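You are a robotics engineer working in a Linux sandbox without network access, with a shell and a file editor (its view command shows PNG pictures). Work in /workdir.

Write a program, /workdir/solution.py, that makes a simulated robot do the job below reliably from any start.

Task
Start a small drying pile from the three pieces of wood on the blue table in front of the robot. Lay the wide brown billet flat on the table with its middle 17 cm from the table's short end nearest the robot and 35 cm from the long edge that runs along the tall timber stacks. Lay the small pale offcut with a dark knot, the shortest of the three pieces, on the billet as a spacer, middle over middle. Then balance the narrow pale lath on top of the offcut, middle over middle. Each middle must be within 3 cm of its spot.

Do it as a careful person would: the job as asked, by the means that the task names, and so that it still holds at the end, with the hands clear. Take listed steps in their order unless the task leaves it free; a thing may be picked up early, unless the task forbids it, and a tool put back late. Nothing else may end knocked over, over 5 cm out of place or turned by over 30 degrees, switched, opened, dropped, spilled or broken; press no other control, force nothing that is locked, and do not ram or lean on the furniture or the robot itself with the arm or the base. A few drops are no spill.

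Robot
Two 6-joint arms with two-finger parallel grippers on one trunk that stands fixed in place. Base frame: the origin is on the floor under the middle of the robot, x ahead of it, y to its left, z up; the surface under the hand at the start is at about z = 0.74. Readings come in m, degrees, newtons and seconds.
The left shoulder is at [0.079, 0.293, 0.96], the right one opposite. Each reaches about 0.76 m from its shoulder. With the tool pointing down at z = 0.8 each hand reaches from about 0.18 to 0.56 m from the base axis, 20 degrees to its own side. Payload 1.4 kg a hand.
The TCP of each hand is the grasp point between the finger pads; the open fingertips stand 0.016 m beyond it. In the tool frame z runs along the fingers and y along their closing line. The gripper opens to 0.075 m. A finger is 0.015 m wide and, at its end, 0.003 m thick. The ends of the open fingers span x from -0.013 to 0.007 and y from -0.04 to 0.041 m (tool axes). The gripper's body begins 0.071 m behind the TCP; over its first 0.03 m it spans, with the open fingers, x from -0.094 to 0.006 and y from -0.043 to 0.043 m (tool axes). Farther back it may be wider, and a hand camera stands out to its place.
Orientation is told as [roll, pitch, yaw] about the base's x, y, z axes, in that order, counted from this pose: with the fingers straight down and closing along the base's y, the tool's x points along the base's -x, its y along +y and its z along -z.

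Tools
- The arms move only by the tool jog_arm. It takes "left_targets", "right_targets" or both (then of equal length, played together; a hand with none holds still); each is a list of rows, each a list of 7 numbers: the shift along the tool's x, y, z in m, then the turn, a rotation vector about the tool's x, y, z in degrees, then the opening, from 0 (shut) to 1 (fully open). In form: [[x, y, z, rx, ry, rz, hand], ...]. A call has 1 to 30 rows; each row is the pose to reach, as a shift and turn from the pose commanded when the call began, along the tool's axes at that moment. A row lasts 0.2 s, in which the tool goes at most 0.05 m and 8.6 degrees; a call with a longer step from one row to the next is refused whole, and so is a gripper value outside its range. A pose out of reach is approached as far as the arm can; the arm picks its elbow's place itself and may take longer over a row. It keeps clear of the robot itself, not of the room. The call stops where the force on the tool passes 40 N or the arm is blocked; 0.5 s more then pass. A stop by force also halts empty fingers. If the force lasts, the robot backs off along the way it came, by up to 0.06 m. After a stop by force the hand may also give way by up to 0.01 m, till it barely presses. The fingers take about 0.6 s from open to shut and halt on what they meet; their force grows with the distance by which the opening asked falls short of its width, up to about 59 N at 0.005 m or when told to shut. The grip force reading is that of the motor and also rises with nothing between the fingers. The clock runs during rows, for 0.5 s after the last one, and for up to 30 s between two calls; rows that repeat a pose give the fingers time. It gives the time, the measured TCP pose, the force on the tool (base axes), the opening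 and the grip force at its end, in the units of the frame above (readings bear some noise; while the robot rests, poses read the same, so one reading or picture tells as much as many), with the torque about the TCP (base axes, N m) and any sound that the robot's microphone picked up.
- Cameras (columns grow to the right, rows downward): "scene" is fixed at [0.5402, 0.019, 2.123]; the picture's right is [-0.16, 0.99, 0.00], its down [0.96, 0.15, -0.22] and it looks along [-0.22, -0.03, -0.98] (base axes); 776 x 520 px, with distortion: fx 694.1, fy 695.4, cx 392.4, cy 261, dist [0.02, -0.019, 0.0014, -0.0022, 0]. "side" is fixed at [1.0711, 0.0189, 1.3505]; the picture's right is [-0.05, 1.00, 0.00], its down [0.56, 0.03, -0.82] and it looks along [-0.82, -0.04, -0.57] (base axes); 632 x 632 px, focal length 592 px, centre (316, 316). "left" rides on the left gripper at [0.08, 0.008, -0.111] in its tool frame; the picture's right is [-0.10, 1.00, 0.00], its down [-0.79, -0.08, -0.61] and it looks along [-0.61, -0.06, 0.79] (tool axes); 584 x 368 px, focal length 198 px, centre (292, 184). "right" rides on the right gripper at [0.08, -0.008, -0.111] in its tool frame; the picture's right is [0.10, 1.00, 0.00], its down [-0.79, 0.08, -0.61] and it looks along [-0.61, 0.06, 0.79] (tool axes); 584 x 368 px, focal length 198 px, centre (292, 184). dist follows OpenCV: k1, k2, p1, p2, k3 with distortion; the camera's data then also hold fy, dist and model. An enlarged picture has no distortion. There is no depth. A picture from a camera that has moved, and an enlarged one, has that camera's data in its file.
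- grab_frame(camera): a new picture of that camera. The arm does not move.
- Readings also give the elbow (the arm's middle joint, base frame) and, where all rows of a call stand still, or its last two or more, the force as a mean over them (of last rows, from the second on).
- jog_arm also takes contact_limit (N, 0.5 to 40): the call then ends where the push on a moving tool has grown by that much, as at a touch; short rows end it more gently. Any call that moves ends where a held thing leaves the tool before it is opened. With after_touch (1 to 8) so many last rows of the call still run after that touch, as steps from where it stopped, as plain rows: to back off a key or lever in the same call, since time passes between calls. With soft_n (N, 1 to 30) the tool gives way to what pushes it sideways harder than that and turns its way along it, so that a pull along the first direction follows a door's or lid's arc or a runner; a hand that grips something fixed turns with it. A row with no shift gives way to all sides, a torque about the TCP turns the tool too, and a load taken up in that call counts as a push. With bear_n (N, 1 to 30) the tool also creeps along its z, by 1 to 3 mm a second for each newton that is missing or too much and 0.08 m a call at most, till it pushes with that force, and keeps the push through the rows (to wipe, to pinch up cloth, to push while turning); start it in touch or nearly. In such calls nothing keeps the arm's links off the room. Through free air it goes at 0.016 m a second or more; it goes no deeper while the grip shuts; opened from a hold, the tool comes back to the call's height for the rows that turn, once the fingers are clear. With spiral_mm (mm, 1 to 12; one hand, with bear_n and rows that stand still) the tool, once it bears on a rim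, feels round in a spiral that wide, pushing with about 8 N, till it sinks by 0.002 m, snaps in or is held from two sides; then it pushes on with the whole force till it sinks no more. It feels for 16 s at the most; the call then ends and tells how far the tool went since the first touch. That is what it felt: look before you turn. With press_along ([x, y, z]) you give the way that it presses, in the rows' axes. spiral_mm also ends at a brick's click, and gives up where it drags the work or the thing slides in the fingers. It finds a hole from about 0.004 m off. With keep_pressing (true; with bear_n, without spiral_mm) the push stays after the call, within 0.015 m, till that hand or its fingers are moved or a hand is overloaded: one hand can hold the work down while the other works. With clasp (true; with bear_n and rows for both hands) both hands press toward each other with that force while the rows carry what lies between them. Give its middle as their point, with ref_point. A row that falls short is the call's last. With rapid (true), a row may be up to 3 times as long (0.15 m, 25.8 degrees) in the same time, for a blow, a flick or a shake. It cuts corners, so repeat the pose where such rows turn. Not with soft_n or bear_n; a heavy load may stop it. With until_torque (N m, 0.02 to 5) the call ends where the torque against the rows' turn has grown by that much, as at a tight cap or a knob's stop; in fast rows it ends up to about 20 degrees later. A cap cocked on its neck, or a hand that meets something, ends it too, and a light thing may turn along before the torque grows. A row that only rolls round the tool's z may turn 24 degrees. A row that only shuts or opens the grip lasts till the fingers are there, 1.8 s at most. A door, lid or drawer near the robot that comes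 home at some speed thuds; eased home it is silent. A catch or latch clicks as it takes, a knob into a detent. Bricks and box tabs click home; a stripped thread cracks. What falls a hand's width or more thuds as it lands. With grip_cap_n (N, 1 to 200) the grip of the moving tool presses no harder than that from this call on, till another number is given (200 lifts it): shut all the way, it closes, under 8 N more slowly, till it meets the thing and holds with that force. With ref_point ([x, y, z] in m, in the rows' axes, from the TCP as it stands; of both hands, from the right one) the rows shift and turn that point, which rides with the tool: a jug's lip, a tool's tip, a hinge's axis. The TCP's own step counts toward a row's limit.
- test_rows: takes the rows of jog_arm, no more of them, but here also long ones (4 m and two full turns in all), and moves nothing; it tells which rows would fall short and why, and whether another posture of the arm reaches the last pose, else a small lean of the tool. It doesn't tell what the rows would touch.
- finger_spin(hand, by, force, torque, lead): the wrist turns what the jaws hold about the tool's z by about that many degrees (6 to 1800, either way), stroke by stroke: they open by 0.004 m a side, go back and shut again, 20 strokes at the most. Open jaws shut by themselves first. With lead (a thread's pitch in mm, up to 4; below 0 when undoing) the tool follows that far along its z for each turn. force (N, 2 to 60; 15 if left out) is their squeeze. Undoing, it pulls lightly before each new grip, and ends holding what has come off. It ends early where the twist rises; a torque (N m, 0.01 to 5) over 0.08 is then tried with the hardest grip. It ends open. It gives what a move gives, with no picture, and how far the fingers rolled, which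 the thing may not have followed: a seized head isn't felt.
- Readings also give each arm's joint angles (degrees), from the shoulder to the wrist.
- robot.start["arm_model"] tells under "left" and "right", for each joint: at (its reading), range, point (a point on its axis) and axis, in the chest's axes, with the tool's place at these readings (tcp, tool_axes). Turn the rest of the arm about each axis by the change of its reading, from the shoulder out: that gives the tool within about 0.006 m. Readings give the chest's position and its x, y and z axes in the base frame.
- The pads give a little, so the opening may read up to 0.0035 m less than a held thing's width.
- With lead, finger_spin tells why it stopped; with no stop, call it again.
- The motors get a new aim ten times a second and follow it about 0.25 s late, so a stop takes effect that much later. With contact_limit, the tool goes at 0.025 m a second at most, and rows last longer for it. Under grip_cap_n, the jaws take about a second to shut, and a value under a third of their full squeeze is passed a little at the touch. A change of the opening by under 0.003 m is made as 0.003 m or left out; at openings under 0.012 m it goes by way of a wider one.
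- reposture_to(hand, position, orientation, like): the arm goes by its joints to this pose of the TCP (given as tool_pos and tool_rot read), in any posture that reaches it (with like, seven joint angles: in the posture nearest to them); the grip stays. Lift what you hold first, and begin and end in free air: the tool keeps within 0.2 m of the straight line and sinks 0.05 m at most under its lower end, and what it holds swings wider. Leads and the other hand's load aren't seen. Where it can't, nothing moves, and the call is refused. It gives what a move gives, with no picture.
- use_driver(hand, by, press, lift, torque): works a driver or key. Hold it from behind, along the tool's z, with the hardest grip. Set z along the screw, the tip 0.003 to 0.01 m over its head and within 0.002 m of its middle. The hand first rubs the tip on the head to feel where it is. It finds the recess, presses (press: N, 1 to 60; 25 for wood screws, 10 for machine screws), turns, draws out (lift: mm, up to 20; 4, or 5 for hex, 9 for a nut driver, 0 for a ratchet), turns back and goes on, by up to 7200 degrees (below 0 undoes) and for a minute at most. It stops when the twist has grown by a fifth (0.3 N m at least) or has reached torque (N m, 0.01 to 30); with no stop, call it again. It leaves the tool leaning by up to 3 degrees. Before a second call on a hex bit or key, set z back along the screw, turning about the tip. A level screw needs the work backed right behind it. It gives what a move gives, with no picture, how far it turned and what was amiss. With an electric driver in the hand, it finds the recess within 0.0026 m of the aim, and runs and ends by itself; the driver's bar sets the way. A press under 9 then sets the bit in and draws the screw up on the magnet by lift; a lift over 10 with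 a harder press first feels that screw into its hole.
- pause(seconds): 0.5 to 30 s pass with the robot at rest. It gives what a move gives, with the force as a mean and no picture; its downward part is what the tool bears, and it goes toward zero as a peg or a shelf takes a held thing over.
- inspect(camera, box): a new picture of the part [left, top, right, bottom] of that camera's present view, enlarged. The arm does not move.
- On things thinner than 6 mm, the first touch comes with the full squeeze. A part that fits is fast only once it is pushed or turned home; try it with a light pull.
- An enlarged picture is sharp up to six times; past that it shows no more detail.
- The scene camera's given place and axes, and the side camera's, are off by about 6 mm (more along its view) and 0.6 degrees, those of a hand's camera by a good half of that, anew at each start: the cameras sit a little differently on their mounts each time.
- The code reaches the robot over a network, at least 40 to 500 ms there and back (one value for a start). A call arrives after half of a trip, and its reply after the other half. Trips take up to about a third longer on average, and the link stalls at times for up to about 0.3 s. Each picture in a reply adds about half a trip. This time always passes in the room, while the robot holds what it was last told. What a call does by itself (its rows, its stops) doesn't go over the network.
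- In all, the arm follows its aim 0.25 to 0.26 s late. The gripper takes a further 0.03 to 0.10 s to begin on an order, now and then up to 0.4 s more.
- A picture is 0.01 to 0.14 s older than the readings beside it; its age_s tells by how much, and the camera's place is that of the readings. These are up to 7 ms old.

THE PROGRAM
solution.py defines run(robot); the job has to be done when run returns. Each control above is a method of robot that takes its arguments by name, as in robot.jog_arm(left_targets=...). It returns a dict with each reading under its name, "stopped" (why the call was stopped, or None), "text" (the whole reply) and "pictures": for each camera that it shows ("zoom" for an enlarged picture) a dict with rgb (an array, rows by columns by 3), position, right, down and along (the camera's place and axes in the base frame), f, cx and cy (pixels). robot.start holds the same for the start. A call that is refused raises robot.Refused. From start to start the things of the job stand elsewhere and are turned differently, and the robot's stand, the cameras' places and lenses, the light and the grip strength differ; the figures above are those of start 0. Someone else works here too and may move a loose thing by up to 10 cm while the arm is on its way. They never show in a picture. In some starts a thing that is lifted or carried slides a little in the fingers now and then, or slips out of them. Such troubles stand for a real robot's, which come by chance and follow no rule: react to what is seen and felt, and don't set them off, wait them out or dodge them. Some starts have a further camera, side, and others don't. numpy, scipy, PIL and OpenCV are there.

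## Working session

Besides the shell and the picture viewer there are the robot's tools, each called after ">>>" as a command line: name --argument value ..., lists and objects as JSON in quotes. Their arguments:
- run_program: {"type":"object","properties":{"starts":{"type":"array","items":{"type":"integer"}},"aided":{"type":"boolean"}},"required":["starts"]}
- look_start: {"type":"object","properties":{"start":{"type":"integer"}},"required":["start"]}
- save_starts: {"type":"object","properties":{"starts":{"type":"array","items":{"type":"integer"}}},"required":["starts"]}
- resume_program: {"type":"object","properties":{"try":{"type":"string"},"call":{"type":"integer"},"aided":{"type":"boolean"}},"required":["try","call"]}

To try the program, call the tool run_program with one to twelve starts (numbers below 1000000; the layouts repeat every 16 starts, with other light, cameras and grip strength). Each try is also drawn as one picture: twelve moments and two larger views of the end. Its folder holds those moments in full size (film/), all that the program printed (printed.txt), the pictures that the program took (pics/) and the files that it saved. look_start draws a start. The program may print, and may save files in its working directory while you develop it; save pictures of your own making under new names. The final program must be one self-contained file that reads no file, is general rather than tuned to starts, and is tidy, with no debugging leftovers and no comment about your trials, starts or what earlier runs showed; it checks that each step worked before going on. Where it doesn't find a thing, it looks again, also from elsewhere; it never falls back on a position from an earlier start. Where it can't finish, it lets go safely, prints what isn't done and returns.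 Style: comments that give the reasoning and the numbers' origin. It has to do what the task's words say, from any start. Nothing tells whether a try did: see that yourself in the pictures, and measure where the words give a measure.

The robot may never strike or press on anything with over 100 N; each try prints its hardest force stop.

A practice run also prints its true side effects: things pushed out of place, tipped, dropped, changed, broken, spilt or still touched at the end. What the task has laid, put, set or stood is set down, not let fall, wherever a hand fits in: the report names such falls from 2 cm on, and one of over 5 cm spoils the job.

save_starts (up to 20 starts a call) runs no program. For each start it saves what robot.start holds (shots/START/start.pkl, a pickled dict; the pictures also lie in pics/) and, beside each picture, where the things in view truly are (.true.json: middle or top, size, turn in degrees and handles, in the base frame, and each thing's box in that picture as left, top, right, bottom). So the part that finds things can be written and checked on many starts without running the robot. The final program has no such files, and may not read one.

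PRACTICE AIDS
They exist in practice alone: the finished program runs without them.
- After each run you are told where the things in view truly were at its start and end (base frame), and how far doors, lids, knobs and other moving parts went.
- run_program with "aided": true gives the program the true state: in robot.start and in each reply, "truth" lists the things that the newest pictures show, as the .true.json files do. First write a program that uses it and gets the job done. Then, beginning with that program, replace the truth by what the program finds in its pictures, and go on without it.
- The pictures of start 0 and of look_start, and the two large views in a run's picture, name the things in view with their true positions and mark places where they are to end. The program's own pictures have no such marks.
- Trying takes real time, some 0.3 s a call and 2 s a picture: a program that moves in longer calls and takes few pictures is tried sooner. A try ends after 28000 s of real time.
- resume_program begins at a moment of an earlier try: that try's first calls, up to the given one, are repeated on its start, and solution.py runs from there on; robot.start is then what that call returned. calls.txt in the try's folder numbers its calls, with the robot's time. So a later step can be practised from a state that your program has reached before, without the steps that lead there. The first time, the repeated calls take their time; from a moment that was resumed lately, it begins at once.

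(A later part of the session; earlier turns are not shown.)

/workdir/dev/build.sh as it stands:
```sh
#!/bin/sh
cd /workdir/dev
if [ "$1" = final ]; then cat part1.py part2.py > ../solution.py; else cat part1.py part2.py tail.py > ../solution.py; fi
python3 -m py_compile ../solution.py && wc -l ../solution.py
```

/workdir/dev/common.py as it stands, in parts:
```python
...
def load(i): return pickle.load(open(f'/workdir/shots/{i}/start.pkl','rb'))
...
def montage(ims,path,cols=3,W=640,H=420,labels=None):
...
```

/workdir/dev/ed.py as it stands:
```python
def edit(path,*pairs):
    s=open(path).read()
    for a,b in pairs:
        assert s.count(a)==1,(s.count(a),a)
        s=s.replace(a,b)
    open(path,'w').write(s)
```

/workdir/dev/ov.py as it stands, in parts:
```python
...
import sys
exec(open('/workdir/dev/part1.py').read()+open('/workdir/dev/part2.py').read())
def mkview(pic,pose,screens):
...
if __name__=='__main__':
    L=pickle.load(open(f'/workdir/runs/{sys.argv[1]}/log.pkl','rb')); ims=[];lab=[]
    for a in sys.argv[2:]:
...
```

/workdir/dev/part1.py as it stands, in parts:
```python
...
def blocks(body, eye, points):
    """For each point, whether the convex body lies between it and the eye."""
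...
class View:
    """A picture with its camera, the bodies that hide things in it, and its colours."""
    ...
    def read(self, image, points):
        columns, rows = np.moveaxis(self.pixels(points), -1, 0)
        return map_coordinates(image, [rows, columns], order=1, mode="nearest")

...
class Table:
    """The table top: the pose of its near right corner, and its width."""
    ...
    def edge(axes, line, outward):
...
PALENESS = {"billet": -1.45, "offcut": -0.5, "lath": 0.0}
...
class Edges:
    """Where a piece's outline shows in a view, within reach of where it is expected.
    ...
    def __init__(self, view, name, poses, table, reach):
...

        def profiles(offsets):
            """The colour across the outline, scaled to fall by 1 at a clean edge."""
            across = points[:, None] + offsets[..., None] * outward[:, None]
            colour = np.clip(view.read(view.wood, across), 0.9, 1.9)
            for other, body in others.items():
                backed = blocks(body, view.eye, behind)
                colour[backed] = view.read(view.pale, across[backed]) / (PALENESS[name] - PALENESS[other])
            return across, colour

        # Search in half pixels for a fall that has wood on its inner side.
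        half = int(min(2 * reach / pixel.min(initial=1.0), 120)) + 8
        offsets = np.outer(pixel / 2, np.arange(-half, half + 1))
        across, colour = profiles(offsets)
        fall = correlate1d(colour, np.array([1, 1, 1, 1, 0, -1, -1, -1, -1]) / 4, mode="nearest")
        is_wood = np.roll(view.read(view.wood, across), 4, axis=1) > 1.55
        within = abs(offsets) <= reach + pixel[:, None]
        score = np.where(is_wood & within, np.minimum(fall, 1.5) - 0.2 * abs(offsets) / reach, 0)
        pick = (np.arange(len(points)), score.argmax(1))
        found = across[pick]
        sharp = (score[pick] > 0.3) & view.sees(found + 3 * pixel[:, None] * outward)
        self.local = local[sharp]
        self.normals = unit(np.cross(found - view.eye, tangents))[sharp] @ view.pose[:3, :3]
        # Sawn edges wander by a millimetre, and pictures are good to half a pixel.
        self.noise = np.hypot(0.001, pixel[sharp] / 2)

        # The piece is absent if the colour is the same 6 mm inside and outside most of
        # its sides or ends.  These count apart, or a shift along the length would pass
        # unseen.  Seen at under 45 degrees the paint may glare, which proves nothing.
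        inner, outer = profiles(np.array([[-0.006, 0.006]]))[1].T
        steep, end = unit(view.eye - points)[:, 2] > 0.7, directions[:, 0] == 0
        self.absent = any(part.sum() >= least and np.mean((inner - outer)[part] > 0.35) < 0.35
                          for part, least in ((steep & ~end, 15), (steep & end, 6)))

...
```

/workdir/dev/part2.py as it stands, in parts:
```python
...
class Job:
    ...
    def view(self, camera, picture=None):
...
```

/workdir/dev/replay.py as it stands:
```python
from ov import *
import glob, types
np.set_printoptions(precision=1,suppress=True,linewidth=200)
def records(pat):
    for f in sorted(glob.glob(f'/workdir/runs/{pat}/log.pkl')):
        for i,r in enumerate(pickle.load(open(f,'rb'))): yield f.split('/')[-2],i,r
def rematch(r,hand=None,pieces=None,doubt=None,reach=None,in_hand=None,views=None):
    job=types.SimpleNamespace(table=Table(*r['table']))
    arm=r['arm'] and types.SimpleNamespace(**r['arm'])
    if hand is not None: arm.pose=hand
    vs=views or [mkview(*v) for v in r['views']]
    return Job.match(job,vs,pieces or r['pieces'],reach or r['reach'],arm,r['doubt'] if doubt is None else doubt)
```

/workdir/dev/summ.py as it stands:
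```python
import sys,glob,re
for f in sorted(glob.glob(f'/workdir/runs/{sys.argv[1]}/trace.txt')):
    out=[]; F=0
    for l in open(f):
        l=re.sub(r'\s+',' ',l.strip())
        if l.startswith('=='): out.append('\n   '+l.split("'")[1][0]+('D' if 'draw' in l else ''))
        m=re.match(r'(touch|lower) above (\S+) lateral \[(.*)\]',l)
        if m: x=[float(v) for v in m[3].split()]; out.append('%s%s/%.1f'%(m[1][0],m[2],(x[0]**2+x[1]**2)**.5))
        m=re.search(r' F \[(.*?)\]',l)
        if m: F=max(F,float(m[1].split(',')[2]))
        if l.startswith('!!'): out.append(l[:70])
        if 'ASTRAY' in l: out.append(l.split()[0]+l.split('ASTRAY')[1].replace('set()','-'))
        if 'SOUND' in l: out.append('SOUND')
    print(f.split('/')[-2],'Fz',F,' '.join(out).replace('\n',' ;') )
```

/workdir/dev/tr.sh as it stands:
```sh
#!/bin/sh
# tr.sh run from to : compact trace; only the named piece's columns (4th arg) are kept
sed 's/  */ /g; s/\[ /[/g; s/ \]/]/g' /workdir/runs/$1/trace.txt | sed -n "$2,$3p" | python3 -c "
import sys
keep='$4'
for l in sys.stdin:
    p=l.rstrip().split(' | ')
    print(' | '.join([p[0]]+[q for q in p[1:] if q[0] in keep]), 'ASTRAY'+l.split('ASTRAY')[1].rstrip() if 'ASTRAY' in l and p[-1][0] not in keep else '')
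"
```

View /workdir/pics/o.png

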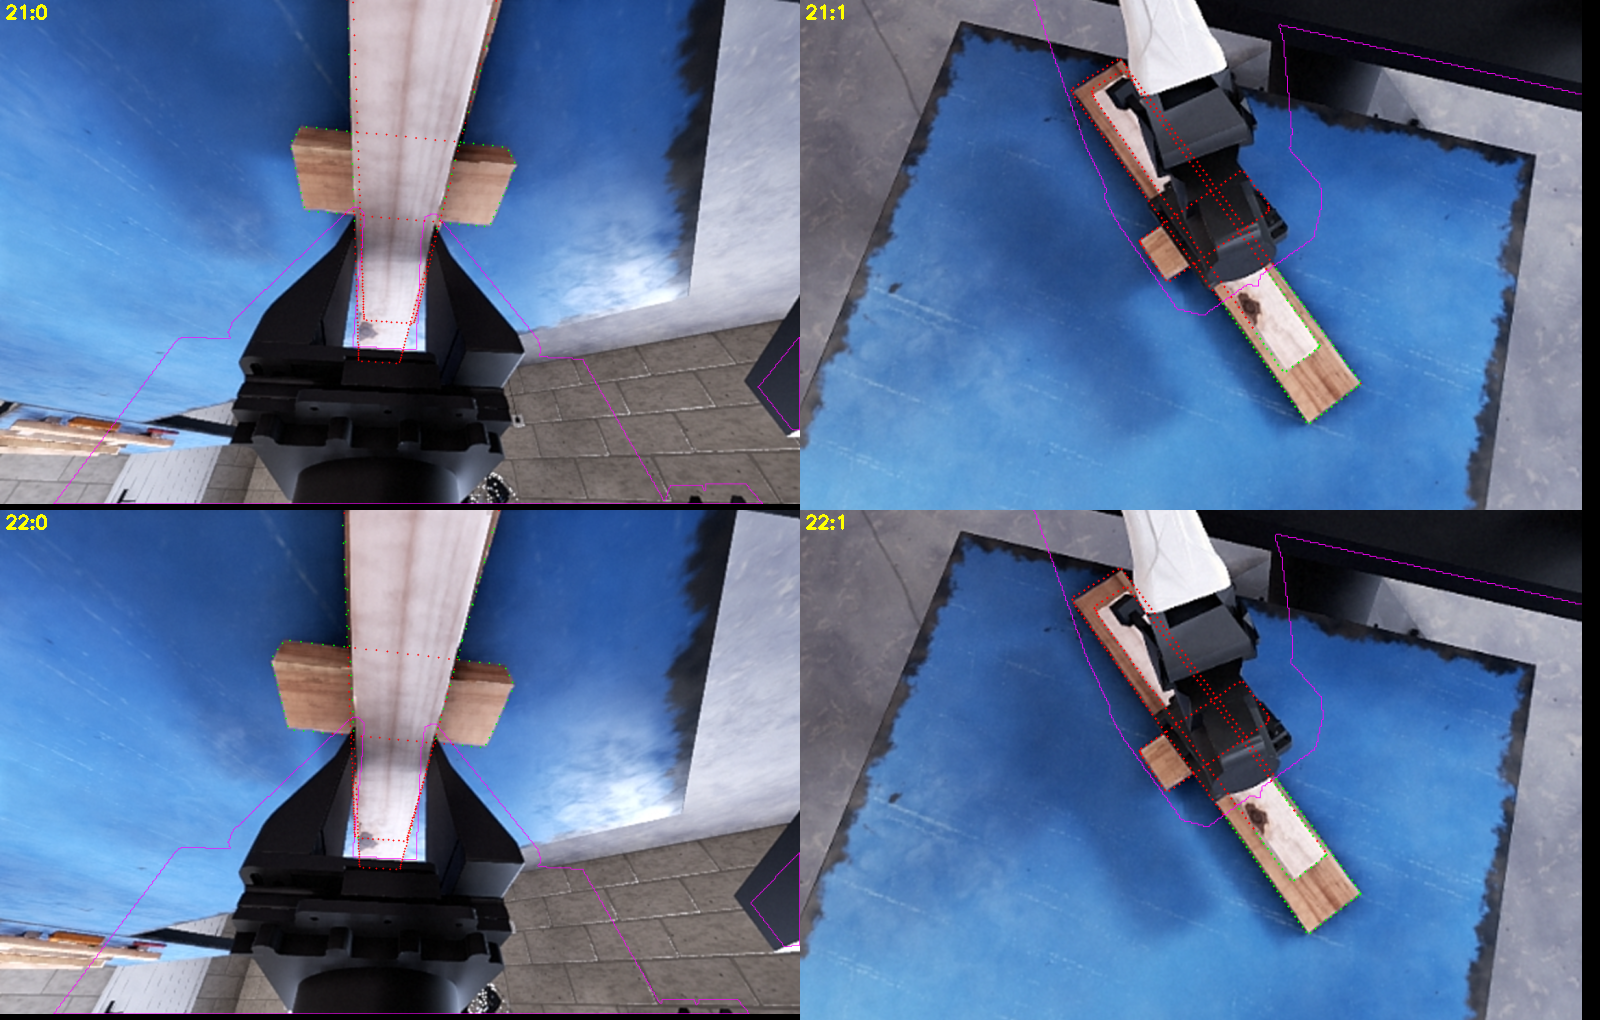

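```bash
cd /workdir/dev && cat > t_abs.py <<'EOF'
import sys
src=open('part1.py').read().replace("        steep, end =","        self.dbg=(inner,outer,points,outward)\n        steep, end =").replace("        self.absent =","        self.dbg+=(steep,end)\n        self.absent =")
from replay import *
exec(src)
L=pickle.load(open(f'/workdir/runs/{sys.argv[1]}/log.pkl','rb')); r=L[int(sys.argv[2])]; k=int(sys.argv[3]); n=sys.argv[4]
pic,_,sc=r['views'][k]; v=View(pic,r['cams'][k]); v.screens=sc
e=Edges(v,n,r['after'],Table(*r['table']),0.004)
np.set_printoptions(precision=2)
i,o,p,out,st,en=e.dbg
print(np.c_[i-o,st,en,out[:,:2]].T)
EOF
python3 t_abs.py 011_start31 22 1 lath
```

```text
[[ 0.62 -0.13 -0.52 -0.51 -0.37 -0.33  0.52  0.76  0.85  0.86  0.75  0.7   0.67  0.71  0.67 -0.67 -0.62 -0.62 -0.77 -0.74 -0.83 -0.77 -0.72 -0.74 -0.81 -0.72 -0.71 -0.63 -0.75  0.67  0.92  1.
   1.06  0.87  0.78  0.61  0.53  0.41]
 [ 1.    1.    1.    1.    1.    1.    1.    1.    1.    1.    1.    1.    1.    1.    1.    1.    1.    1.    1.    1.    1.    1.    1.    1.    1.    1.    1.    1.    1.    1.    1.    1.
   1.    1.    1.    1.    1.    1.  ]
 [ 0.    0.    0.    0.    0.    0.    0.    0.    0.    0.    0.    0.    0.    0.    0.    0.    0.    0.    0.    0.    0.    0.    0.    0.    0.    0.    0.    0.    0.    1.    1.    1.
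   1.    1.    1.    1.    1.    1.  ]
 [ 0.77  0.77  0.77  0.77  0.77  0.77  0.77  0.77  0.77  0.77  0.77  0.77  0.77  0.77  0.77 -0.76 -0.76 -0.76 -0.76 -0.76 -0.76 -0.76 -0.76 -0.76 -0.76 -0.76 -0.76 -0.76 -0.76  0.63  0.63  0.63
   0.63  0.63  0.63  0.39  0.39  0.39]
 [-0.63 -0.63 -0.63 -0.63 -0.63 -0.63 -0.63 -0.63 -0.63 -0.63 -0.63 -0.63 -0.63 -0.63 -0.63  0.63  0.63  0.63  0.63  0.63  0.63  0.63  0.63  0.63  0.63  0.63  0.63  0.63  0.63  0.77  0.77  0.77
   0.77  0.77  0.77  0.92  0.92  0.92]]
```

```bash
cd /workdir/dev && python3 - <<'EOF'
from ed import edit
edit('part1.py',
("""        def profiles(offsets):
            \"\"\"The colour across the outline, scaled to fall by 1 at a clean edge.\"\"\"
            across = points[:, None] + offsets[..., None] * outward[:, None]
            colour = np.clip(view.read(view.wood, across), 0.9, 1.9)
            for other, body in others.items():
                backed = blocks(body, view.eye, behind)
                colour[backed] = view.read(view.pale, across[backed]) / (PALENESS[name] - PALENESS[other])
            return across, colour
""","""        def profiles(offsets):
            \"\"\"Points across the outline, how much like wood they are, and the colour
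            that tells the piece from what lies behind it.  Both fall by 1 at an edge.\"\"\"
            across = points[:, None] + offsets[..., None] * outward[:, None]
            wood = np.clip(view.read(view.wood, across), 0.9, 1.9)
            colour = wood.copy()
            for other, body in others.items():
                backed = blocks(body, view.eye, behind)
                colour[backed] = view.read(view.pale, across[backed]) / (PALENESS[name] - PALENESS[other])
            return across, wood, colour
"""),
("        across, colour = profiles(offsets)\n","        across, wood, colour = profiles(offsets)\n"),
("is_wood = np.roll(view.read(view.wood, across), 4, axis=1) > 1.55","is_wood = np.roll(wood, 4, axis=1) > 1.55"),
("""        inner, outer = profiles(np.array([[-0.006, 0.006]]))[1].T
""","""        _, wood, colour = profiles(np.array([[-0.006, 0.006]]))
        differs = np.minimum(np.diff(wood), np.diff(colour))[:, 0] < -0.35
"""),
("np.mean((inner - outer)[part] > 0.35) < 0.35","differs[part].mean() < 0.35"),
)
EOF
cat > t_re.py <<'EOF'
from replay import *
import sys
n=0
for run,i,r in records(sys.argv[1]):
    h,P,ab=rematch(r); n+=1
    if any(ab) or r['astray']: print(run,i,ab,r['astray'])
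print(n)
EOF
nproc; time python3 t_re.py '01[01]*'
```

```text
2
011_start31 22 [set(), set()] [set(), {'lath'}]
363
real	2m35.207s
user	2m28.405s
sys	0m2.646s
```

```bash
cd /workdir/dev && ./build.sh
```

```text
1273 ../solution.py
```

>>> run_program --starts '[48,49,50,51,52,53,54,55,56,57,58,59]' --aided true

```text
start 48: the program ran to its end; ended at 211 s after 165 calls; force stops 0; side effects: none; picture: runs/012_start48/film.png
truly, at the start (base frame, m): wide wooden billet middle [0.228, 0.066, 0.749], turned -180.0 degrees; far table top top [0.37, -0.03, 0.74], turned 90.0 degrees; wooden offcut middle [0.412, 0.29, 0.751], turned 90.0 degrees; short pale lath middle [0.44, -0.293, 0.751], turned 90.0 degrees
truly, at the end (base frame, m): wide wooden billet middle [0.372, -0.031, 0.749], turned 175.0 degrees; far table top top [0.37, -0.03, 0.74], turned 90.0 degrees; wooden offcut middle [0.374, -0.039, 0.77], turned 84.0 degrees; short pale lath middle [0.373, -0.04, 0.792], turned 174.0 degrees
draw billet left draw 0; carry billet right 0 0; carry offcut left 0 -10; carry lath right 0 0; The pile stands.
clock 210.7

start 49: the program ran to its end; ended at 254 s after 184 calls; force stops 0; side effects: none; picture: runs/012_start49/film.png
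truly, at the start (base frame, m): wide wooden billet middle [0.311, 0.023, 0.749], turned 180.0 degrees; far table top top [0.32, -0.08, 0.74], turned 90.0 degrees; wooden offcut middle [0.464, 0.176, 0.751], turned 90.0 degrees; short pale lath middle [0.456, -0.27, 0.751], turned 90.0 degrees
truly, at the end (base frame, m): wide wooden billet middle [0.325, -0.073, 0.749], turned 140.0 degrees; far table top top [0.32, -0.08, 0.74], turned 90.0 degrees; wooden offcut middle [0.324, -0.072, 0.77], turned 50.0 degrees; short pale lath middle [0.323, -0.072, 0.792], turned 140.0 degrees
carry billet right 0 0; carry billet right 0 0; carry offcut left 0 0; carry lath right 0 0; The pile stands.
clock 253.3

start 50: the program ran to its end; ended at 188 s after 145 calls; force stops 0; side effects: none; picture: runs/012_start50/film.png
truly, at the start (base frame, m): wide wooden billet middle [0.271, -0.037, 0.749], turned -180.0 degrees; far table top top [0.37, -0.03, 0.74], turned 90.0 degrees; wooden offcut middle [0.341, 0.233, 0.751], turned 90.0 degrees; short pale lath middle [0.429, -0.297, 0.751], turned 90.0 degrees
truly, at the end (base frame, m): wide wooden billet middle [0.372, -0.021, 0.749], turned 155.0 degrees; far table top top [0.37, -0.03, 0.74], turned 90.0 degrees; wooden offcut middle [0.372, -0.023, 0.77], turned 65.0 degrees; short pale lath middle [0.372, -0.024, 0.792], turned 155.0 degrees
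carry billet left 180 0; carry offcut left 0 0; carry lath right 0 0; The pile stands.
clock 187.8

start 51: the program ran to its end; ended at 386 s after 261 calls; force stops 0; side effects: none; picture: runs/012_start51/film.png
truly, at the start (base frame, m): wide wooden billet middle [0.235, -0.136, 0.749], turned 180.0 degrees; far table top top [0.37, -0.13, 0.74], turned 90.0 degrees; wooden offcut middle [0.261, 0.174, 0.751], turned 90.0 degrees; short pale lath middle [0.467, -0.302, 0.751], turned 90.0 degrees
truly, at the end (base frame, m): wide wooden billet middle [0.379, -0.119, 0.749], turned 180.0 degrees; far table top top [0.37, -0.13, 0.74], turned 90.0 degrees; wooden offcut middle [0.379, -0.122, 0.77], turned -76.0 degrees; short pale lath middle [0.381, -0.126, 0.792], turned 179.0 degrees
carry lath right 0 0; carry billet right 180 10; Looking again: the fingers do not get round the billet.
draw billet right draw 10; carry billet right 0 0; carry offcut left 0 18; carry lath right 0 0; The pile stands.
clock 385.2

start 52: the program ran to its end; ended at 217 s after 149 calls; force stops 0; side effects: none; picture: runs/012_start52/film.png
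truly, at the start (base frame, m): wide wooden billet middle [0.357, 0.035, 0.749], turned 180.0 degrees; far table top top [0.42, -0.03, 0.74], turned 90.0 degrees; wooden offcut middle [0.471, 0.266, 0.751], turned 90.0 degrees; short pale lath middle [0.538, -0.29, 0.751], turned 90.0 degrees
truly, at the end (base frame, m): wide wooden billet middle [0.422, -0.019, 0.749], turned -180.0 degrees; far table top top [0.42, -0.03, 0.74], turned 90.0 degrees; wooden offcut middle [0.425, -0.027, 0.77], turned 90.0 degrees; short pale lath middle [0.424, -0.025, 0.792], turned 180.0 degrees
carry billet right 0 0; carry offcut left 0 -10; carry lath right 0 -10; The pile stands.
clock 216.1

start 53: the program ran to its end; ended at 219 s after 143 calls; force stops 0; side effects: none; picture: runs/012_start53/film.png
truly, at the start (base frame, m): wide wooden billet middle [0.368, -0.003, 0.749], turned -180.0 degrees; far table top top [0.42, -0.08, 0.74], turned 90.0 degrees; wooden offcut middle [0.478, 0.229, 0.751], turned 90.0 degrees; short pale lath middle [0.527, -0.365, 0.751], turned 90.0 degrees
truly, at the end (base frame, m): wide wooden billet middle [0.423, -0.075, 0.749], turned 180.0 degrees; far table top top [0.42, -0.08, 0.74], turned 90.0 degrees; wooden offcut middle [0.427, -0.074, 0.77], turned 89.0 degrees; short pale lath middle [0.428, -0.072, 0.792], turned 180.0 degrees
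carry billet right 0 0; carry offcut left 0 -25; carry lath right 0 -10; The pile stands.
clock 218.1

start 54: the program ran to its end; ended at 171 s after 137 calls; force stops 0; side effects: none; picture: runs/012_start54/film.png
truly, at the start (base frame, m): wide wooden billet middle [0.248, -0.122, 0.749], turned 180.0 degrees; far table top top [0.37, -0.13, 0.74], turned 90.0 degrees; wooden offcut middle [0.313, 0.162, 0.751], turned 90.0 degrees; short pale lath middle [0.437, -0.423, 0.751], turned 90.0 degrees
truly, at the end (base frame, m): wide wooden billet middle [0.368, -0.124, 0.749], turned 180.0 degrees; far table top top [0.37, -0.13, 0.74], turned 90.0 degrees; wooden offcut middle [0.367, -0.123, 0.77], turned 60.0 degrees; short pale lath middle [0.366, -0.121, 0.792], turned -180.0 degrees
carry billet right 0 0; carry offcut right 180 10; carry lath right 0 0; The pile stands.
clock 170.8

start 55: the program ran to its end; ended at 162 s after 135 calls; force stops 0; side effects: none; picture: runs/012_start55/film.png
truly, at the start (base frame, m): wide wooden billet middle [0.268, -0.035, 0.749], turned 180.0 degrees; far table top top [0.37, -0.08, 0.74], turned 90.0 degrees; wooden offcut middle [0.347, 0.237, 0.751], turned 90.0 degrees; short pale lath middle [0.515, -0.356, 0.751], turned 90.0 degrees
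truly, at the end (base frame, m): wide wooden billet middle [0.372, -0.081, 0.749], turned 179.0 degrees; far table top top [0.37, -0.08, 0.74], turned 90.0 degrees; wooden offcut middle [0.374, -0.091, 0.77], turned 89.0 degrees; short pale lath middle [0.374, -0.091, 0.792], turned 179.0 degrees
carry billet right 0 0; carry offcut left 0 -18; carry lath right 0 -10; The pile stands.
clock 162.3

start 56: the program ran to its end; ended at 189 s after 134 calls; force stops 0; side effects: none; picture: runs/012_start56/film.png
truly, at the start (base frame, m): wide wooden billet middle [0.405, -0.008, 0.749], turned 180.0 degrees; far table top top [0.37, -0.08, 0.74], turned 90.0 degrees; wooden offcut middle [0.52, 0.179, 0.751], turned 90.0 degrees; short pale lath middle [0.69, -0.29, 0.751], turned 90.0 degrees
truly, at the end (base frame, m): wide wooden billet middle [0.375, -0.078, 0.749], turned 180.0 degrees; far table top top [0.37, -0.08, 0.74], turned 90.0 degrees; wooden offcut middle [0.374, -0.082, 0.77], turned 90.0 degrees; short pale lath middle [0.629, -0.291, 0.751], turned 90.0 degrees
carry billet right 0 0; carry offcut left 0 -10; draw lath right draw -18; Looking again: the right arm stopped: stopped in row 10 (right hand): the arm was blocked (hand on something outside); the commanded pose is now the measured one.
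draw lath right draw -10; There is no way to get the lath to its place.
Not done: the lath not laid.
clock 188.8

start 57: the program ran to its end; ended at 335 s after 237 calls; force stops 0; side effects: none; picture: runs/012_start57/film.png
truly, at the start (base frame, m): wide wooden billet middle [0.186, -0.086, 0.749], turned 180.0 degrees; far table top top [0.32, -0.08, 0.74], turned 90.0 degrees; wooden offcut middle [0.332, 0.193, 0.751], turned 90.0 degrees; short pale lath middle [0.346, -0.366, 0.751], turned 90.0 degrees
truly, at the end (base frame, m): wide wooden billet middle [0.287, -0.006, 0.749], turned 128.0 degrees; far table top top [0.32, -0.08, 0.74], turned 90.0 degrees; wooden offcut middle [0.288, -0.007, 0.77], turned 38.0 degrees; short pale lath middle [0.286, -0.004, 0.792], turned 159.0 degrees
draw billet right draw 10; draw billet right draw 10; draw billet right draw 10; draw billet right draw 10; draw billet right draw 10; carry billet left 180 0; carry offcut left 0 0; carry lath right 0 0; The pile stands.
clock 334.3

start 58: the program ran to its end; ended at 220 s after 155 calls; force stops 0; side effects: none; picture: runs/012_start58/film.png
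truly, at the start (base frame, m): wide wooden billet middle [0.34, 0.1, 0.749], turned 180.0 degrees; far table top top [0.47, 0.02, 0.74], turned 90.0 degrees; wooden offcut middle [0.463, 0.282, 0.751], turned 90.0 degrees; short pale lath middle [0.609, -0.277, 0.751], turned 90.0 degrees
truly, at the end (base frame, m): wide wooden billet middle [0.472, 0.022, 0.749], turned -155.0 degrees; far table top top [0.47, 0.02, 0.74], turned 90.0 degrees; wooden offcut middle [0.481, 0.02, 0.77], turned 115.0 degrees; short pale lath middle [0.483, 0.019, 0.792], turned -170.0 degrees
carry billet left 180 -18; carry offcut left 0 -18; carry lath right 0 -25; The pile stands.
clock 219.5

start 59: the program ran to its end; ended at 254 s after 200 calls; force stops 0; side effects: none; picture: runs/012_start59/film.png
truly, at the start (base frame, m): wide wooden billet middle [0.241, 0.027, 0.749], turned 180.0 degrees; far table top top [0.37, -0.08, 0.74], turned 90.0 degrees; wooden offcut middle [0.456, 0.238, 0.751], turned 90.0 degrees; short pale lath middle [0.505, -0.358, 0.751], turned 90.0 degrees
truly, at the end (base frame, m): wide wooden billet middle [0.377, -0.076, 0.749], turned -179.0 degrees; far table top top [0.37, -0.08, 0.74], turned 90.0 degrees; wooden offcut middle [0.379, -0.072, 0.77], turned 90.0 degrees; short pale lath middle [0.377, -0.069, 0.792], turned -180.0 degrees
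carry billet right 0 0; Looking again: the fingers do not get round the billet.
carry billet left 180 -25; carry offcut left 0 -10; Looking again: not where it should be: offcut.
carry offcut left 0 -18; carry lath right 0 0; The pile stands.
clock 253.1
```

```bash
cd /workdir/dev && python3 summ.py '012*'; grep -n "==\|!!" ../runs/012_start57/trace.txt | cut -c1-150; python3 - <<'EOF'
import pickle,numpy as np
L=pickle.load(open('/workdir/runs/012_start57/log.pkl','rb')); print(L[0]['table'])
from common import *
montage([L[0]['views'][0][0]['rgb']],'/workdir/pics/a.png',cols=1,W=1164,H=780)
import cv2
cv2.imwrite('/workdir/pics/a.png',cv2.resize(L[0]['views'][0][0]['rgb'],None,fx=2,fy=2,interpolation=cv2.INTER_CUBIC)[...,::-1])
EOF
```

```text
012_start48 Fz 12.1  ;   bD t-2.0/1.2  ;   b l-0.3/0.4 l1.0/3.3 t-2.9/1.5  ;   o l-1.5/0.1 l1.3/0.6 t1.6/1.0  ;   l l-0.6/0.7 l0.7/1.1 t-1.9/0.7
012_start49 Fz 5.4  ;   b l0.6/0.6 l-3.0/2.1 t-2.2/1.9  ;   b l-1.6/0.3 l0.7/0.6 t-5.7/0.7  ;   o l0.9/4.4 l0.2/3.1 t-0.6/0.5  ;   l l1.3/1.0 l-3.5/0.4 t-3.1/0.4
012_start50 Fz 6.8  ;   b l-1.9/0.9 l-3.5/2.3 t-0.9/1.8  ;   o l-0.3/0.6 l-2.7/2.0 t-0.6/1.2  ;   l l1.1/0.8 l-2.4/1.6 t2.3/0.2
012_start51 Fz 13.3  ;   l l0.9/3.1 l-0.5/2.0 t-4.4/0.2  ;   b l37.7/5.5 l35.9/5.3 l33.3/4.1 !! Setback('the fingers do not get round the billet')  ;   bD t-2.6/0.1  ;   b l1.2/0.1 l-2.2/0.4 t-4.7/1.7  ;   o l-1.5/1.6 l-2.5/3.0 t2.6/0.4  ;   l l0.8/1.0 l0.5/2.3 t1.3/1.4
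012_start52 Fz 4.6  ;   b l-1.9/1.7 l-1.6/0.7 t-9.6/0.5  ;   o l1.1/0.5 l-0.5/0.7 t0.4/1.4  ;   l l0.4/1.5 l0.6/0.6 t-1.7/1.2
012_start53 Fz 4.9  ;   b l0.2/0.5 l0.3/0.7 t-0.5/0.6  ;   o l-0.6/0.9 l0.8/1.1 t-1.3/2.2  ;   l l-1.9/1.3 l0.9/0.4 t-0.3/0.6
012_start54 Fz 6.2  ;   b l-1.0/0.2 l-1.3/2.6 t-1.5/2.2  ;   o l0.5/0.8 l1.1/2.2 t-1.3/1.2  ;   l l-1.0/0.6 l-3.0/0.9 t-1.2/0.7
012_start55 Fz 6.1  ;   b l-0.7/1.7 l1.4/1.9 t3.7/1.0  ;   o l0.5/1.5 l0.5/0.8 t0.4/1.9  ;   l l-0.9/1.3 l-1.1/0.0 t2.0/0.1
012_start56 Fz 13.0  ;   b l-0.0/0.3 l0.5/2.3 t-1.5/0.4  ;   o l-4.7/1.9 l1.2/0.7 t0.6/0.9  ;   lD t-1.5/0.4 !! Setback('the right arm stopped: stopped in row 10 (right hand): the look#19 [{'lath'}]  ;   lD t-2.8/0.4 look#23 [{'lath'}]
012_start57 Fz 10.2  ;   bD t-0.8/0.9 look#5 [{'billet'}]  ;   bD t0.5/0.6 look#9 [{'billet'}]  ;   bD t0.7/0.3 look#13 [{'billet'}]  ;   bD t0.9/1.3 look#17 [{'billet'}]  ;   bD t0.7/0.3 look#21 [{'billet'}]  ;   b l0.9/0.5 l1.0/1.2 t-1.7/0.5  ;   o l-1.3/0.8 l-1.8/1.7 t-0.0/0.1  ;   l l1.1/0.6 l-0.2/3.0 t-1.3/0.1
012_start58 Fz 6.0  ;   b l-0.7/0.7 l0.2/1.3 t-0.6/1.4  ;   o l0.1/0.8 l-1.7/1.1 t-0.4/1.2  ;   l l0.2/0.5 l1.4/1.1 t-3.0/2.0
012_start59 Fz 4.7  ;   b l33.7/5.0 l43.9/2.7 l37.8/4.8 !! Setback('the fingers do not get round the billet')  ;   b l-1.0/0.6 l0.5/1.6 t4.1/5.5  ;   o look#16 [-, {'offcut'}] !! Setback('not where it should be: offcut')  ;   o l-0.9/2.3 l-0.5/1.4 t-0.4/0.7  ;   l l-1.5/1.4 l-1.7/0.8 t2.1/0.8
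6:== draw ('billet', 'right', 'draw', 10) cost 3.8 [270.1 -88.6 749. ] 90
28:== draw ('billet', 'right', 'draw', 10) cost 4.0 [277.8 -88.5 749. ] 91
49:== draw ('billet', 'right', 'draw', 10) cost 3.7 [269.6 -88.3 749. ] 93
70:== draw ('billet', 'right', 'draw', 10) cost 3.8 [278.2 -87.1 749. ] 94
91:== draw ('billet', 'right', 'draw', 10) cost 3.8 [286.4 -87.  749. ] 95
113:== carry ('billet', 'left', 180, 0) cost 2.3 [290.4  -7.7 749. ] 39
160:== carry ('offcut', 'left', 0, 0) cost 0.5 [290.4  -8.3 769.5] -52
201:== carry ('lath', 'right', 0, 0) cost 1.2 [291.7  -8.7 792. ] 68
(array([[ 0.98162718,  0.190809  ,  0.        ,  0.05678572],
       [-0.190809  ,  0.98162718,  0.        , -0.31881049],
       [ 0.        ,  0.        ,  1.        ,  0.74      ],
       [ 0.        ,  0.        ,  0.        ,  1.        ]]), np.float64(0.6379797370005624))
```

View /workdir/pics/a.png

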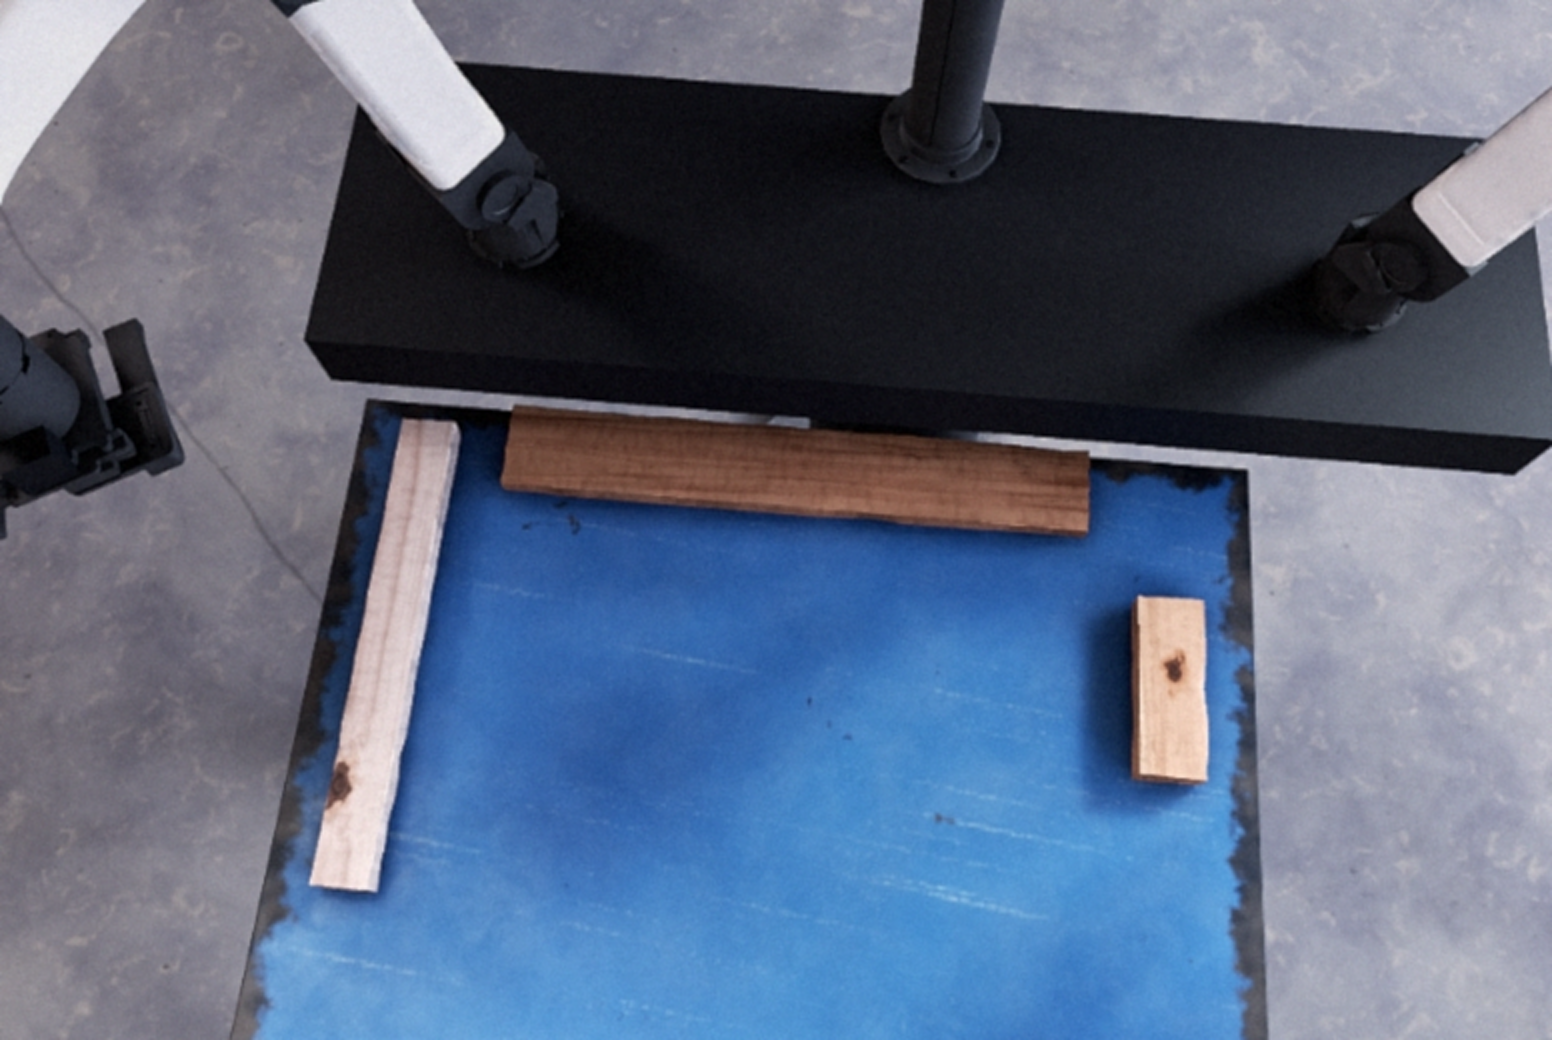

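```bash
cd /workdir/dev && ./tr.sh 012_start57 6 50 b | cut -c1-230; echo; grep -n "==" ../runs/012_start56/trace.txt;
```

```text
== draw ('billet', 'right', 'draw', 10) cost 3.8 [270.1 -88.6 749.] 90 
 jog 21.7 r 13 [-171.2 411.1 73.] [-0. 9. 29.3 0.] -> [202.6 -91.4 856.] [-2.5, 8.4, 0.8] F [-2.3, -2.7, 0.6] w 0.0 36.7 
look#3 r dhand [4.2 -3.5 -1.2] [-1.6 1.2 -0.3] drift [5.6 -4.8 0.8] [0.7 2.4 -1.] | b [189.9 -88.4 749.] [0. 0. 89.9] err [3.9 -2.4 -0.] tilt 0 
 jog 24.5 r 5 [-3.9 10.1 61.] [-1.7 -0.8 -0.1 0.] -> [202.2 -79.7 798.6] [-0.4, 7.2, 0.8] F [0.6, 0.1, 0.5] w 0.0 36.3 
look#4 r dhand [1.1 -0.5 0.1] [-0.3 0.2 -0.] drift [6.7 -5.3 1.] [0.4 2.6 -1.] | b [189.9 -88.4 749.] [0. 0. 90.] err [3.9 -2.4 -0.] tilt 0 
 jog 26.5 r 2 [5.4 -3.6 4.7] [0.1 0.2 -0.2 0.] -> [194.4 -84.8 792.9] [-0.7, 7.8, 0.9] F [1.1, 0.2, 0.2] w 0.0 36.3 
 jog 27.6 r 2 [-2.4 1.7 3.7] [-0.2 -0.4 -0.1 0.] -> [195.7 -82.4 790.1] [-0.3, 7.4, 1.1] F [0.8, -0.2, 1.3] w 0.0 36.6 
 jog 28.8 r 2 [-1.1 -0.7 3.9] [0.1 -0. 0.1 0.] -> [196.2 -82.1 786.8] [-0.1, 7.3, 1.0] F [-0.1, 0.7, 2.3] w 0.0 36.7 
 jog 29.8 r 2 [-0.6 -1. 4.] [0.4 0.1 0. 0.] -> [195.7 -83.3 782.6] [-0.5, 7.6, 0.9] F [0.7, -0.6, 0.6] w 0.0 36.4 
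 jog 30.9 r 2 [-1.1 0.2 3.9] [-0. -0.2 -0.1 0.] -> [196. -82.9 778.8] [-0.3, 7.5, 0.9] F [-0.4, -0.9, 1.6] w 0.0 37.1 
 jog 32.0 r 2 [-0.8 -0.2 3.9] [0.2 -0.1 -0.1 0.] -> [196.2 -82.6 774.1] [-0.4, 7.3, 1.0] F [0.0, -0.9, 1.9] w 0.0 37.2 
 jog 33.1 r 2 [-0.6 -0.5 4.] [0.1 0.1 0. 0.] -> [196.5 -82.3 773.8] [-0.3, 7.3, 0.9] F [-0.8, -1.1, 4.8] w 0.0 37.1 
 jog 34.2 r 2 [-0.3 -0.8 4.] [0.2 0.1 -0.1 0.] -> [196.4 -82.3 773.4] [-0.5, 7.4, 1.1] F [-1.4, -1.5, 8.1] w 0.0 37.1 
 jog 35.3 r 2 [1. -0.1 -7.9] [0. -0. 0. 0.] -> [195.6 -82.6 773.9] [-0.6, 7.6, 1.1] F [0.1, -1.4, 2.5] w 0.0 37.3 
 touch above -0.8 lateral [-0.7 0.5] 
 jog 38.4 r 12 [-78.7 -0.3 -14.2] [0. 0. 0. 0.] ['bear_n', 'press_along'] -> [265.1 -87.1 755.2] [-1.8, 9.7, 1.2] F [-4.7, -2.1, 4.3] w 0.0 36.7 
 jog 39.7 r 3 [-10.3 -0. -1.9] [0. 0. 0. 0.] ['bear_n', 'press_along'] -> [266.1 -87.8 754.3] [-2.0, 12.2, 1.1] F [-5.3, -1.2, 7.9] w 0.0 36.7 
 jog 41.1 r 4 [19.7 0.1 3.5] [0. 0. 0. 0.] ['bear_n', 'press_along'] -> [263.9 -86.2 754.8] [-1.0, 9.9, 0.9] F [4.2, 0.1, 9.4] w 0.0 37.2 
 jog 43.0 r 6 [6. -0.6 -34.5] [-0. 0. 0. 0.] -> [263.9 -85.6 769.3] [-1.2, 8.4, 1.3] F [2.1, 1.2, -2.1] w 0.0 37.0 
 jog 46.9 r 16 [43.6 -441.9 -145.8] [2.1 -10.9 -29.5 1.] -> [249. -523.3 930.9] [-2.6, -2.3, 30.6] F [-2.6, 1.9, -1.6] w 0.0746 0.0 
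look#5 | b [269.9 -88.5 749.] [0. 0. 90.] err [76.9 -1.5 -0.] tilt 0 ASTRAY [{'billet'}]
look#6 | b [197.8 -89.2 749.] [-0. -0. 90.5] err [4.8 -2.2 -0.] tilt 0 
== draw ('billet', 'right', 'draw', 10) cost 4.0 [277.8 -88.5 749.] 91 
 jog 53.1 r 13 [-182.1 404.3 60.9] [-3.4 10.3 29.4 0.] -> [201.6 -87.8 866.2] [-0.3, 7.0, 1.5] F [-1.6, -3.1, 0.5] w 0.0 39.2 
look#7 r dhand [-0.5 1. 1.] [0.1 0.4 0.1] drift [6.1 -4.3 2.] [0.5 3. -1.] | b [197.4 -89.3 749.] [0. 0. 90.4] err [4.4 -2.3 -0.] tilt 0 
 jog 56.0 r 5 [-11.7 2.6 71.7] [0.2 -0. 0.7 0.] -> [207.8 -81.3 796.3] [0.1, 6.7, 1.1] F [1.0, 0.1, 1.7] w 0.0 39.5 
look#8 r dhand [-0.6 0.3 -0.2] [-0.1 -0.1 0.2] drift [5.5 -3.9 1.8] [0.4 3. -0.8] | b [197.5 -89.2 749.] [0. 0. 90.4] err [4.5 -2.2 -0.] tilt 0 
 jog 58.1 r 2 [2.1 -4.2 4.3] [0.4 0.4 0.5 0.] -> [204.9 -84.8 791.8] [-0.3, 7.0, 0.5] F [-0.4, 1.7, 1.5] w 0.0 38.9 
 jog 59.2 r 2 [-0.5 -0.4 4.] [0.1 0. -0.1 0.] -> [204.6 -85.9 787.2] [-0.4, 7.1, 0.4] F [-0.8, 1.0, 2.1] w 0.0 39.2 
 jog 60.3 r 2 [-0.8 0.7 3.9] [0. -0.1 -0.2 0.] -> [204. -86.5 782.2] [-0.8, 7.5, 0.4] F [-1.6, -1.0, 1.8] w 0.0 39.1 
 jog 61.4 r 2 [-1.5 1.4 3.8] [-0.4 -0.5 -0.2 0.] -> [205. -84.6 778.6] [-0.5, 7.2, 0.8] F [-2.1, -0.5, 0.9] w 0.0 39.4 
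 jog 62.5 r 2 [-0.4 -0.5 4.] [-0.1 -0.2 0.2 0.] -> [206.9 -82.8 775.2] [0.1, 6.6, 0.8] F [0.3, 0.7, 1.1] w 0.0 39.4 
 jog 63.6 r 2 [1.5 -2.4 4.2] [0.5 0.4 0.2 0.] -> [206.6 -83.3 774.] [0.1, 6.7, 0.7] F [-1.7, -0.2, 4.2] w 0.0 39.1 
 jog 64.7 r 2 [1.2 -1.9 4.2] [0.5 0.3 0.1 0.] -> [206.2 -83.2 773.8] [0.2, 6.9, 0.6] F [-0.7, -0.2, 6.4] w 0.0 39.3 
 jog 65.8 r 2 [1. 0. -7.9] [-0. 0. 0. 0.] -> [204.3 -85.1 774.7] [-0.1, 7.3, 0.6] F [1.5, 1.4, 1.0] w 0.0 39.2 
 touch above 0.5 lateral [-0.6 0.1] 
 jog 68.9 r 12 [-78.7 1. -14.2] [0. 0. 0. 0.] ['bear_n', 'press_along'] -> [267.9 -89.3 761.7] [-1.2, 11.2, 0.4] F [-4.1, -2.8, 2.0] w 0.0 39.1 
 jog 70.3 r 4 [-16.2 0.2 -2.9] [0. 0. 0. 0.] ['bear_n', 'press_along'] -> [281.5 -87.6 754.4] [-0.9, 11.8, 0.5] F [-5.7, -0.6, 7.8] w 0.0 38.9 
 jog 71.9 r 4 [19. -0.2 3.4] [0. 0. 0. 0.] ['bear_n', 'press_along'] -> [278.8 -85.9 754.7] [0.3, 9.6, 0.4] F [3.9, 1.0, 10.2] w 0.0 38.6 
 jog 73.8 r 6 [5.8 0.2 -34.5] [0. -0. -0. 0.] -> [277. -86.7 769.3] [-0.7, 8.6, 0.6] F [1.2, 0.8, -1.6] w 0.0 39.4 
 jog 77.7 r 16 [50.6 -441. -147.7] [2.7 -11.4 -30. 1.] -> [250.5 -524.5 932.9] [-3.0, -2.7, 30.6] F [-3.4, 3.8, -2.1] w 0.0746 0.1 
look#9 | b [277.5 -87.9 749.] [0. 0. 90.4] err [62.5 1.1 -0.] tilt 0 ASTRAY [{'billet'}]
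look#10 | b [219.7 -91.2 749.] [-0. -0. 93.3] err [4.7 -2.2 -0.] tilt 0 
== draw ('billet', 'right', 'draw', 10) cost 3.7 [269.6 -88.3 749.] 93 
 jog 84.0 r 13 [-199.1 392.7 63.7] [-3.7 10.4 29.6 0.] -> [225. -91.5 863.7] [0.1, 7.1, 1.1] F [-1.5, -2.9, 0.0] w 0.0 39.0 

6:== carry ('billet', 'right', 0, 0) cost 0.4 [382.1 -75.1 749. ] 90
49:== carry ('offcut', 'left', 0, -10) cost 0.9 [384.5 -77.4 769.5] -0
89:== draw ('lath', 'right', 'draw', -18) cost 3.8 [ 622.3 -289.5  751. ] 0
111:== draw ('lath', 'right', 'draw', -10) cost 3.4 [ 618.6 -290.   751. ] 0
```

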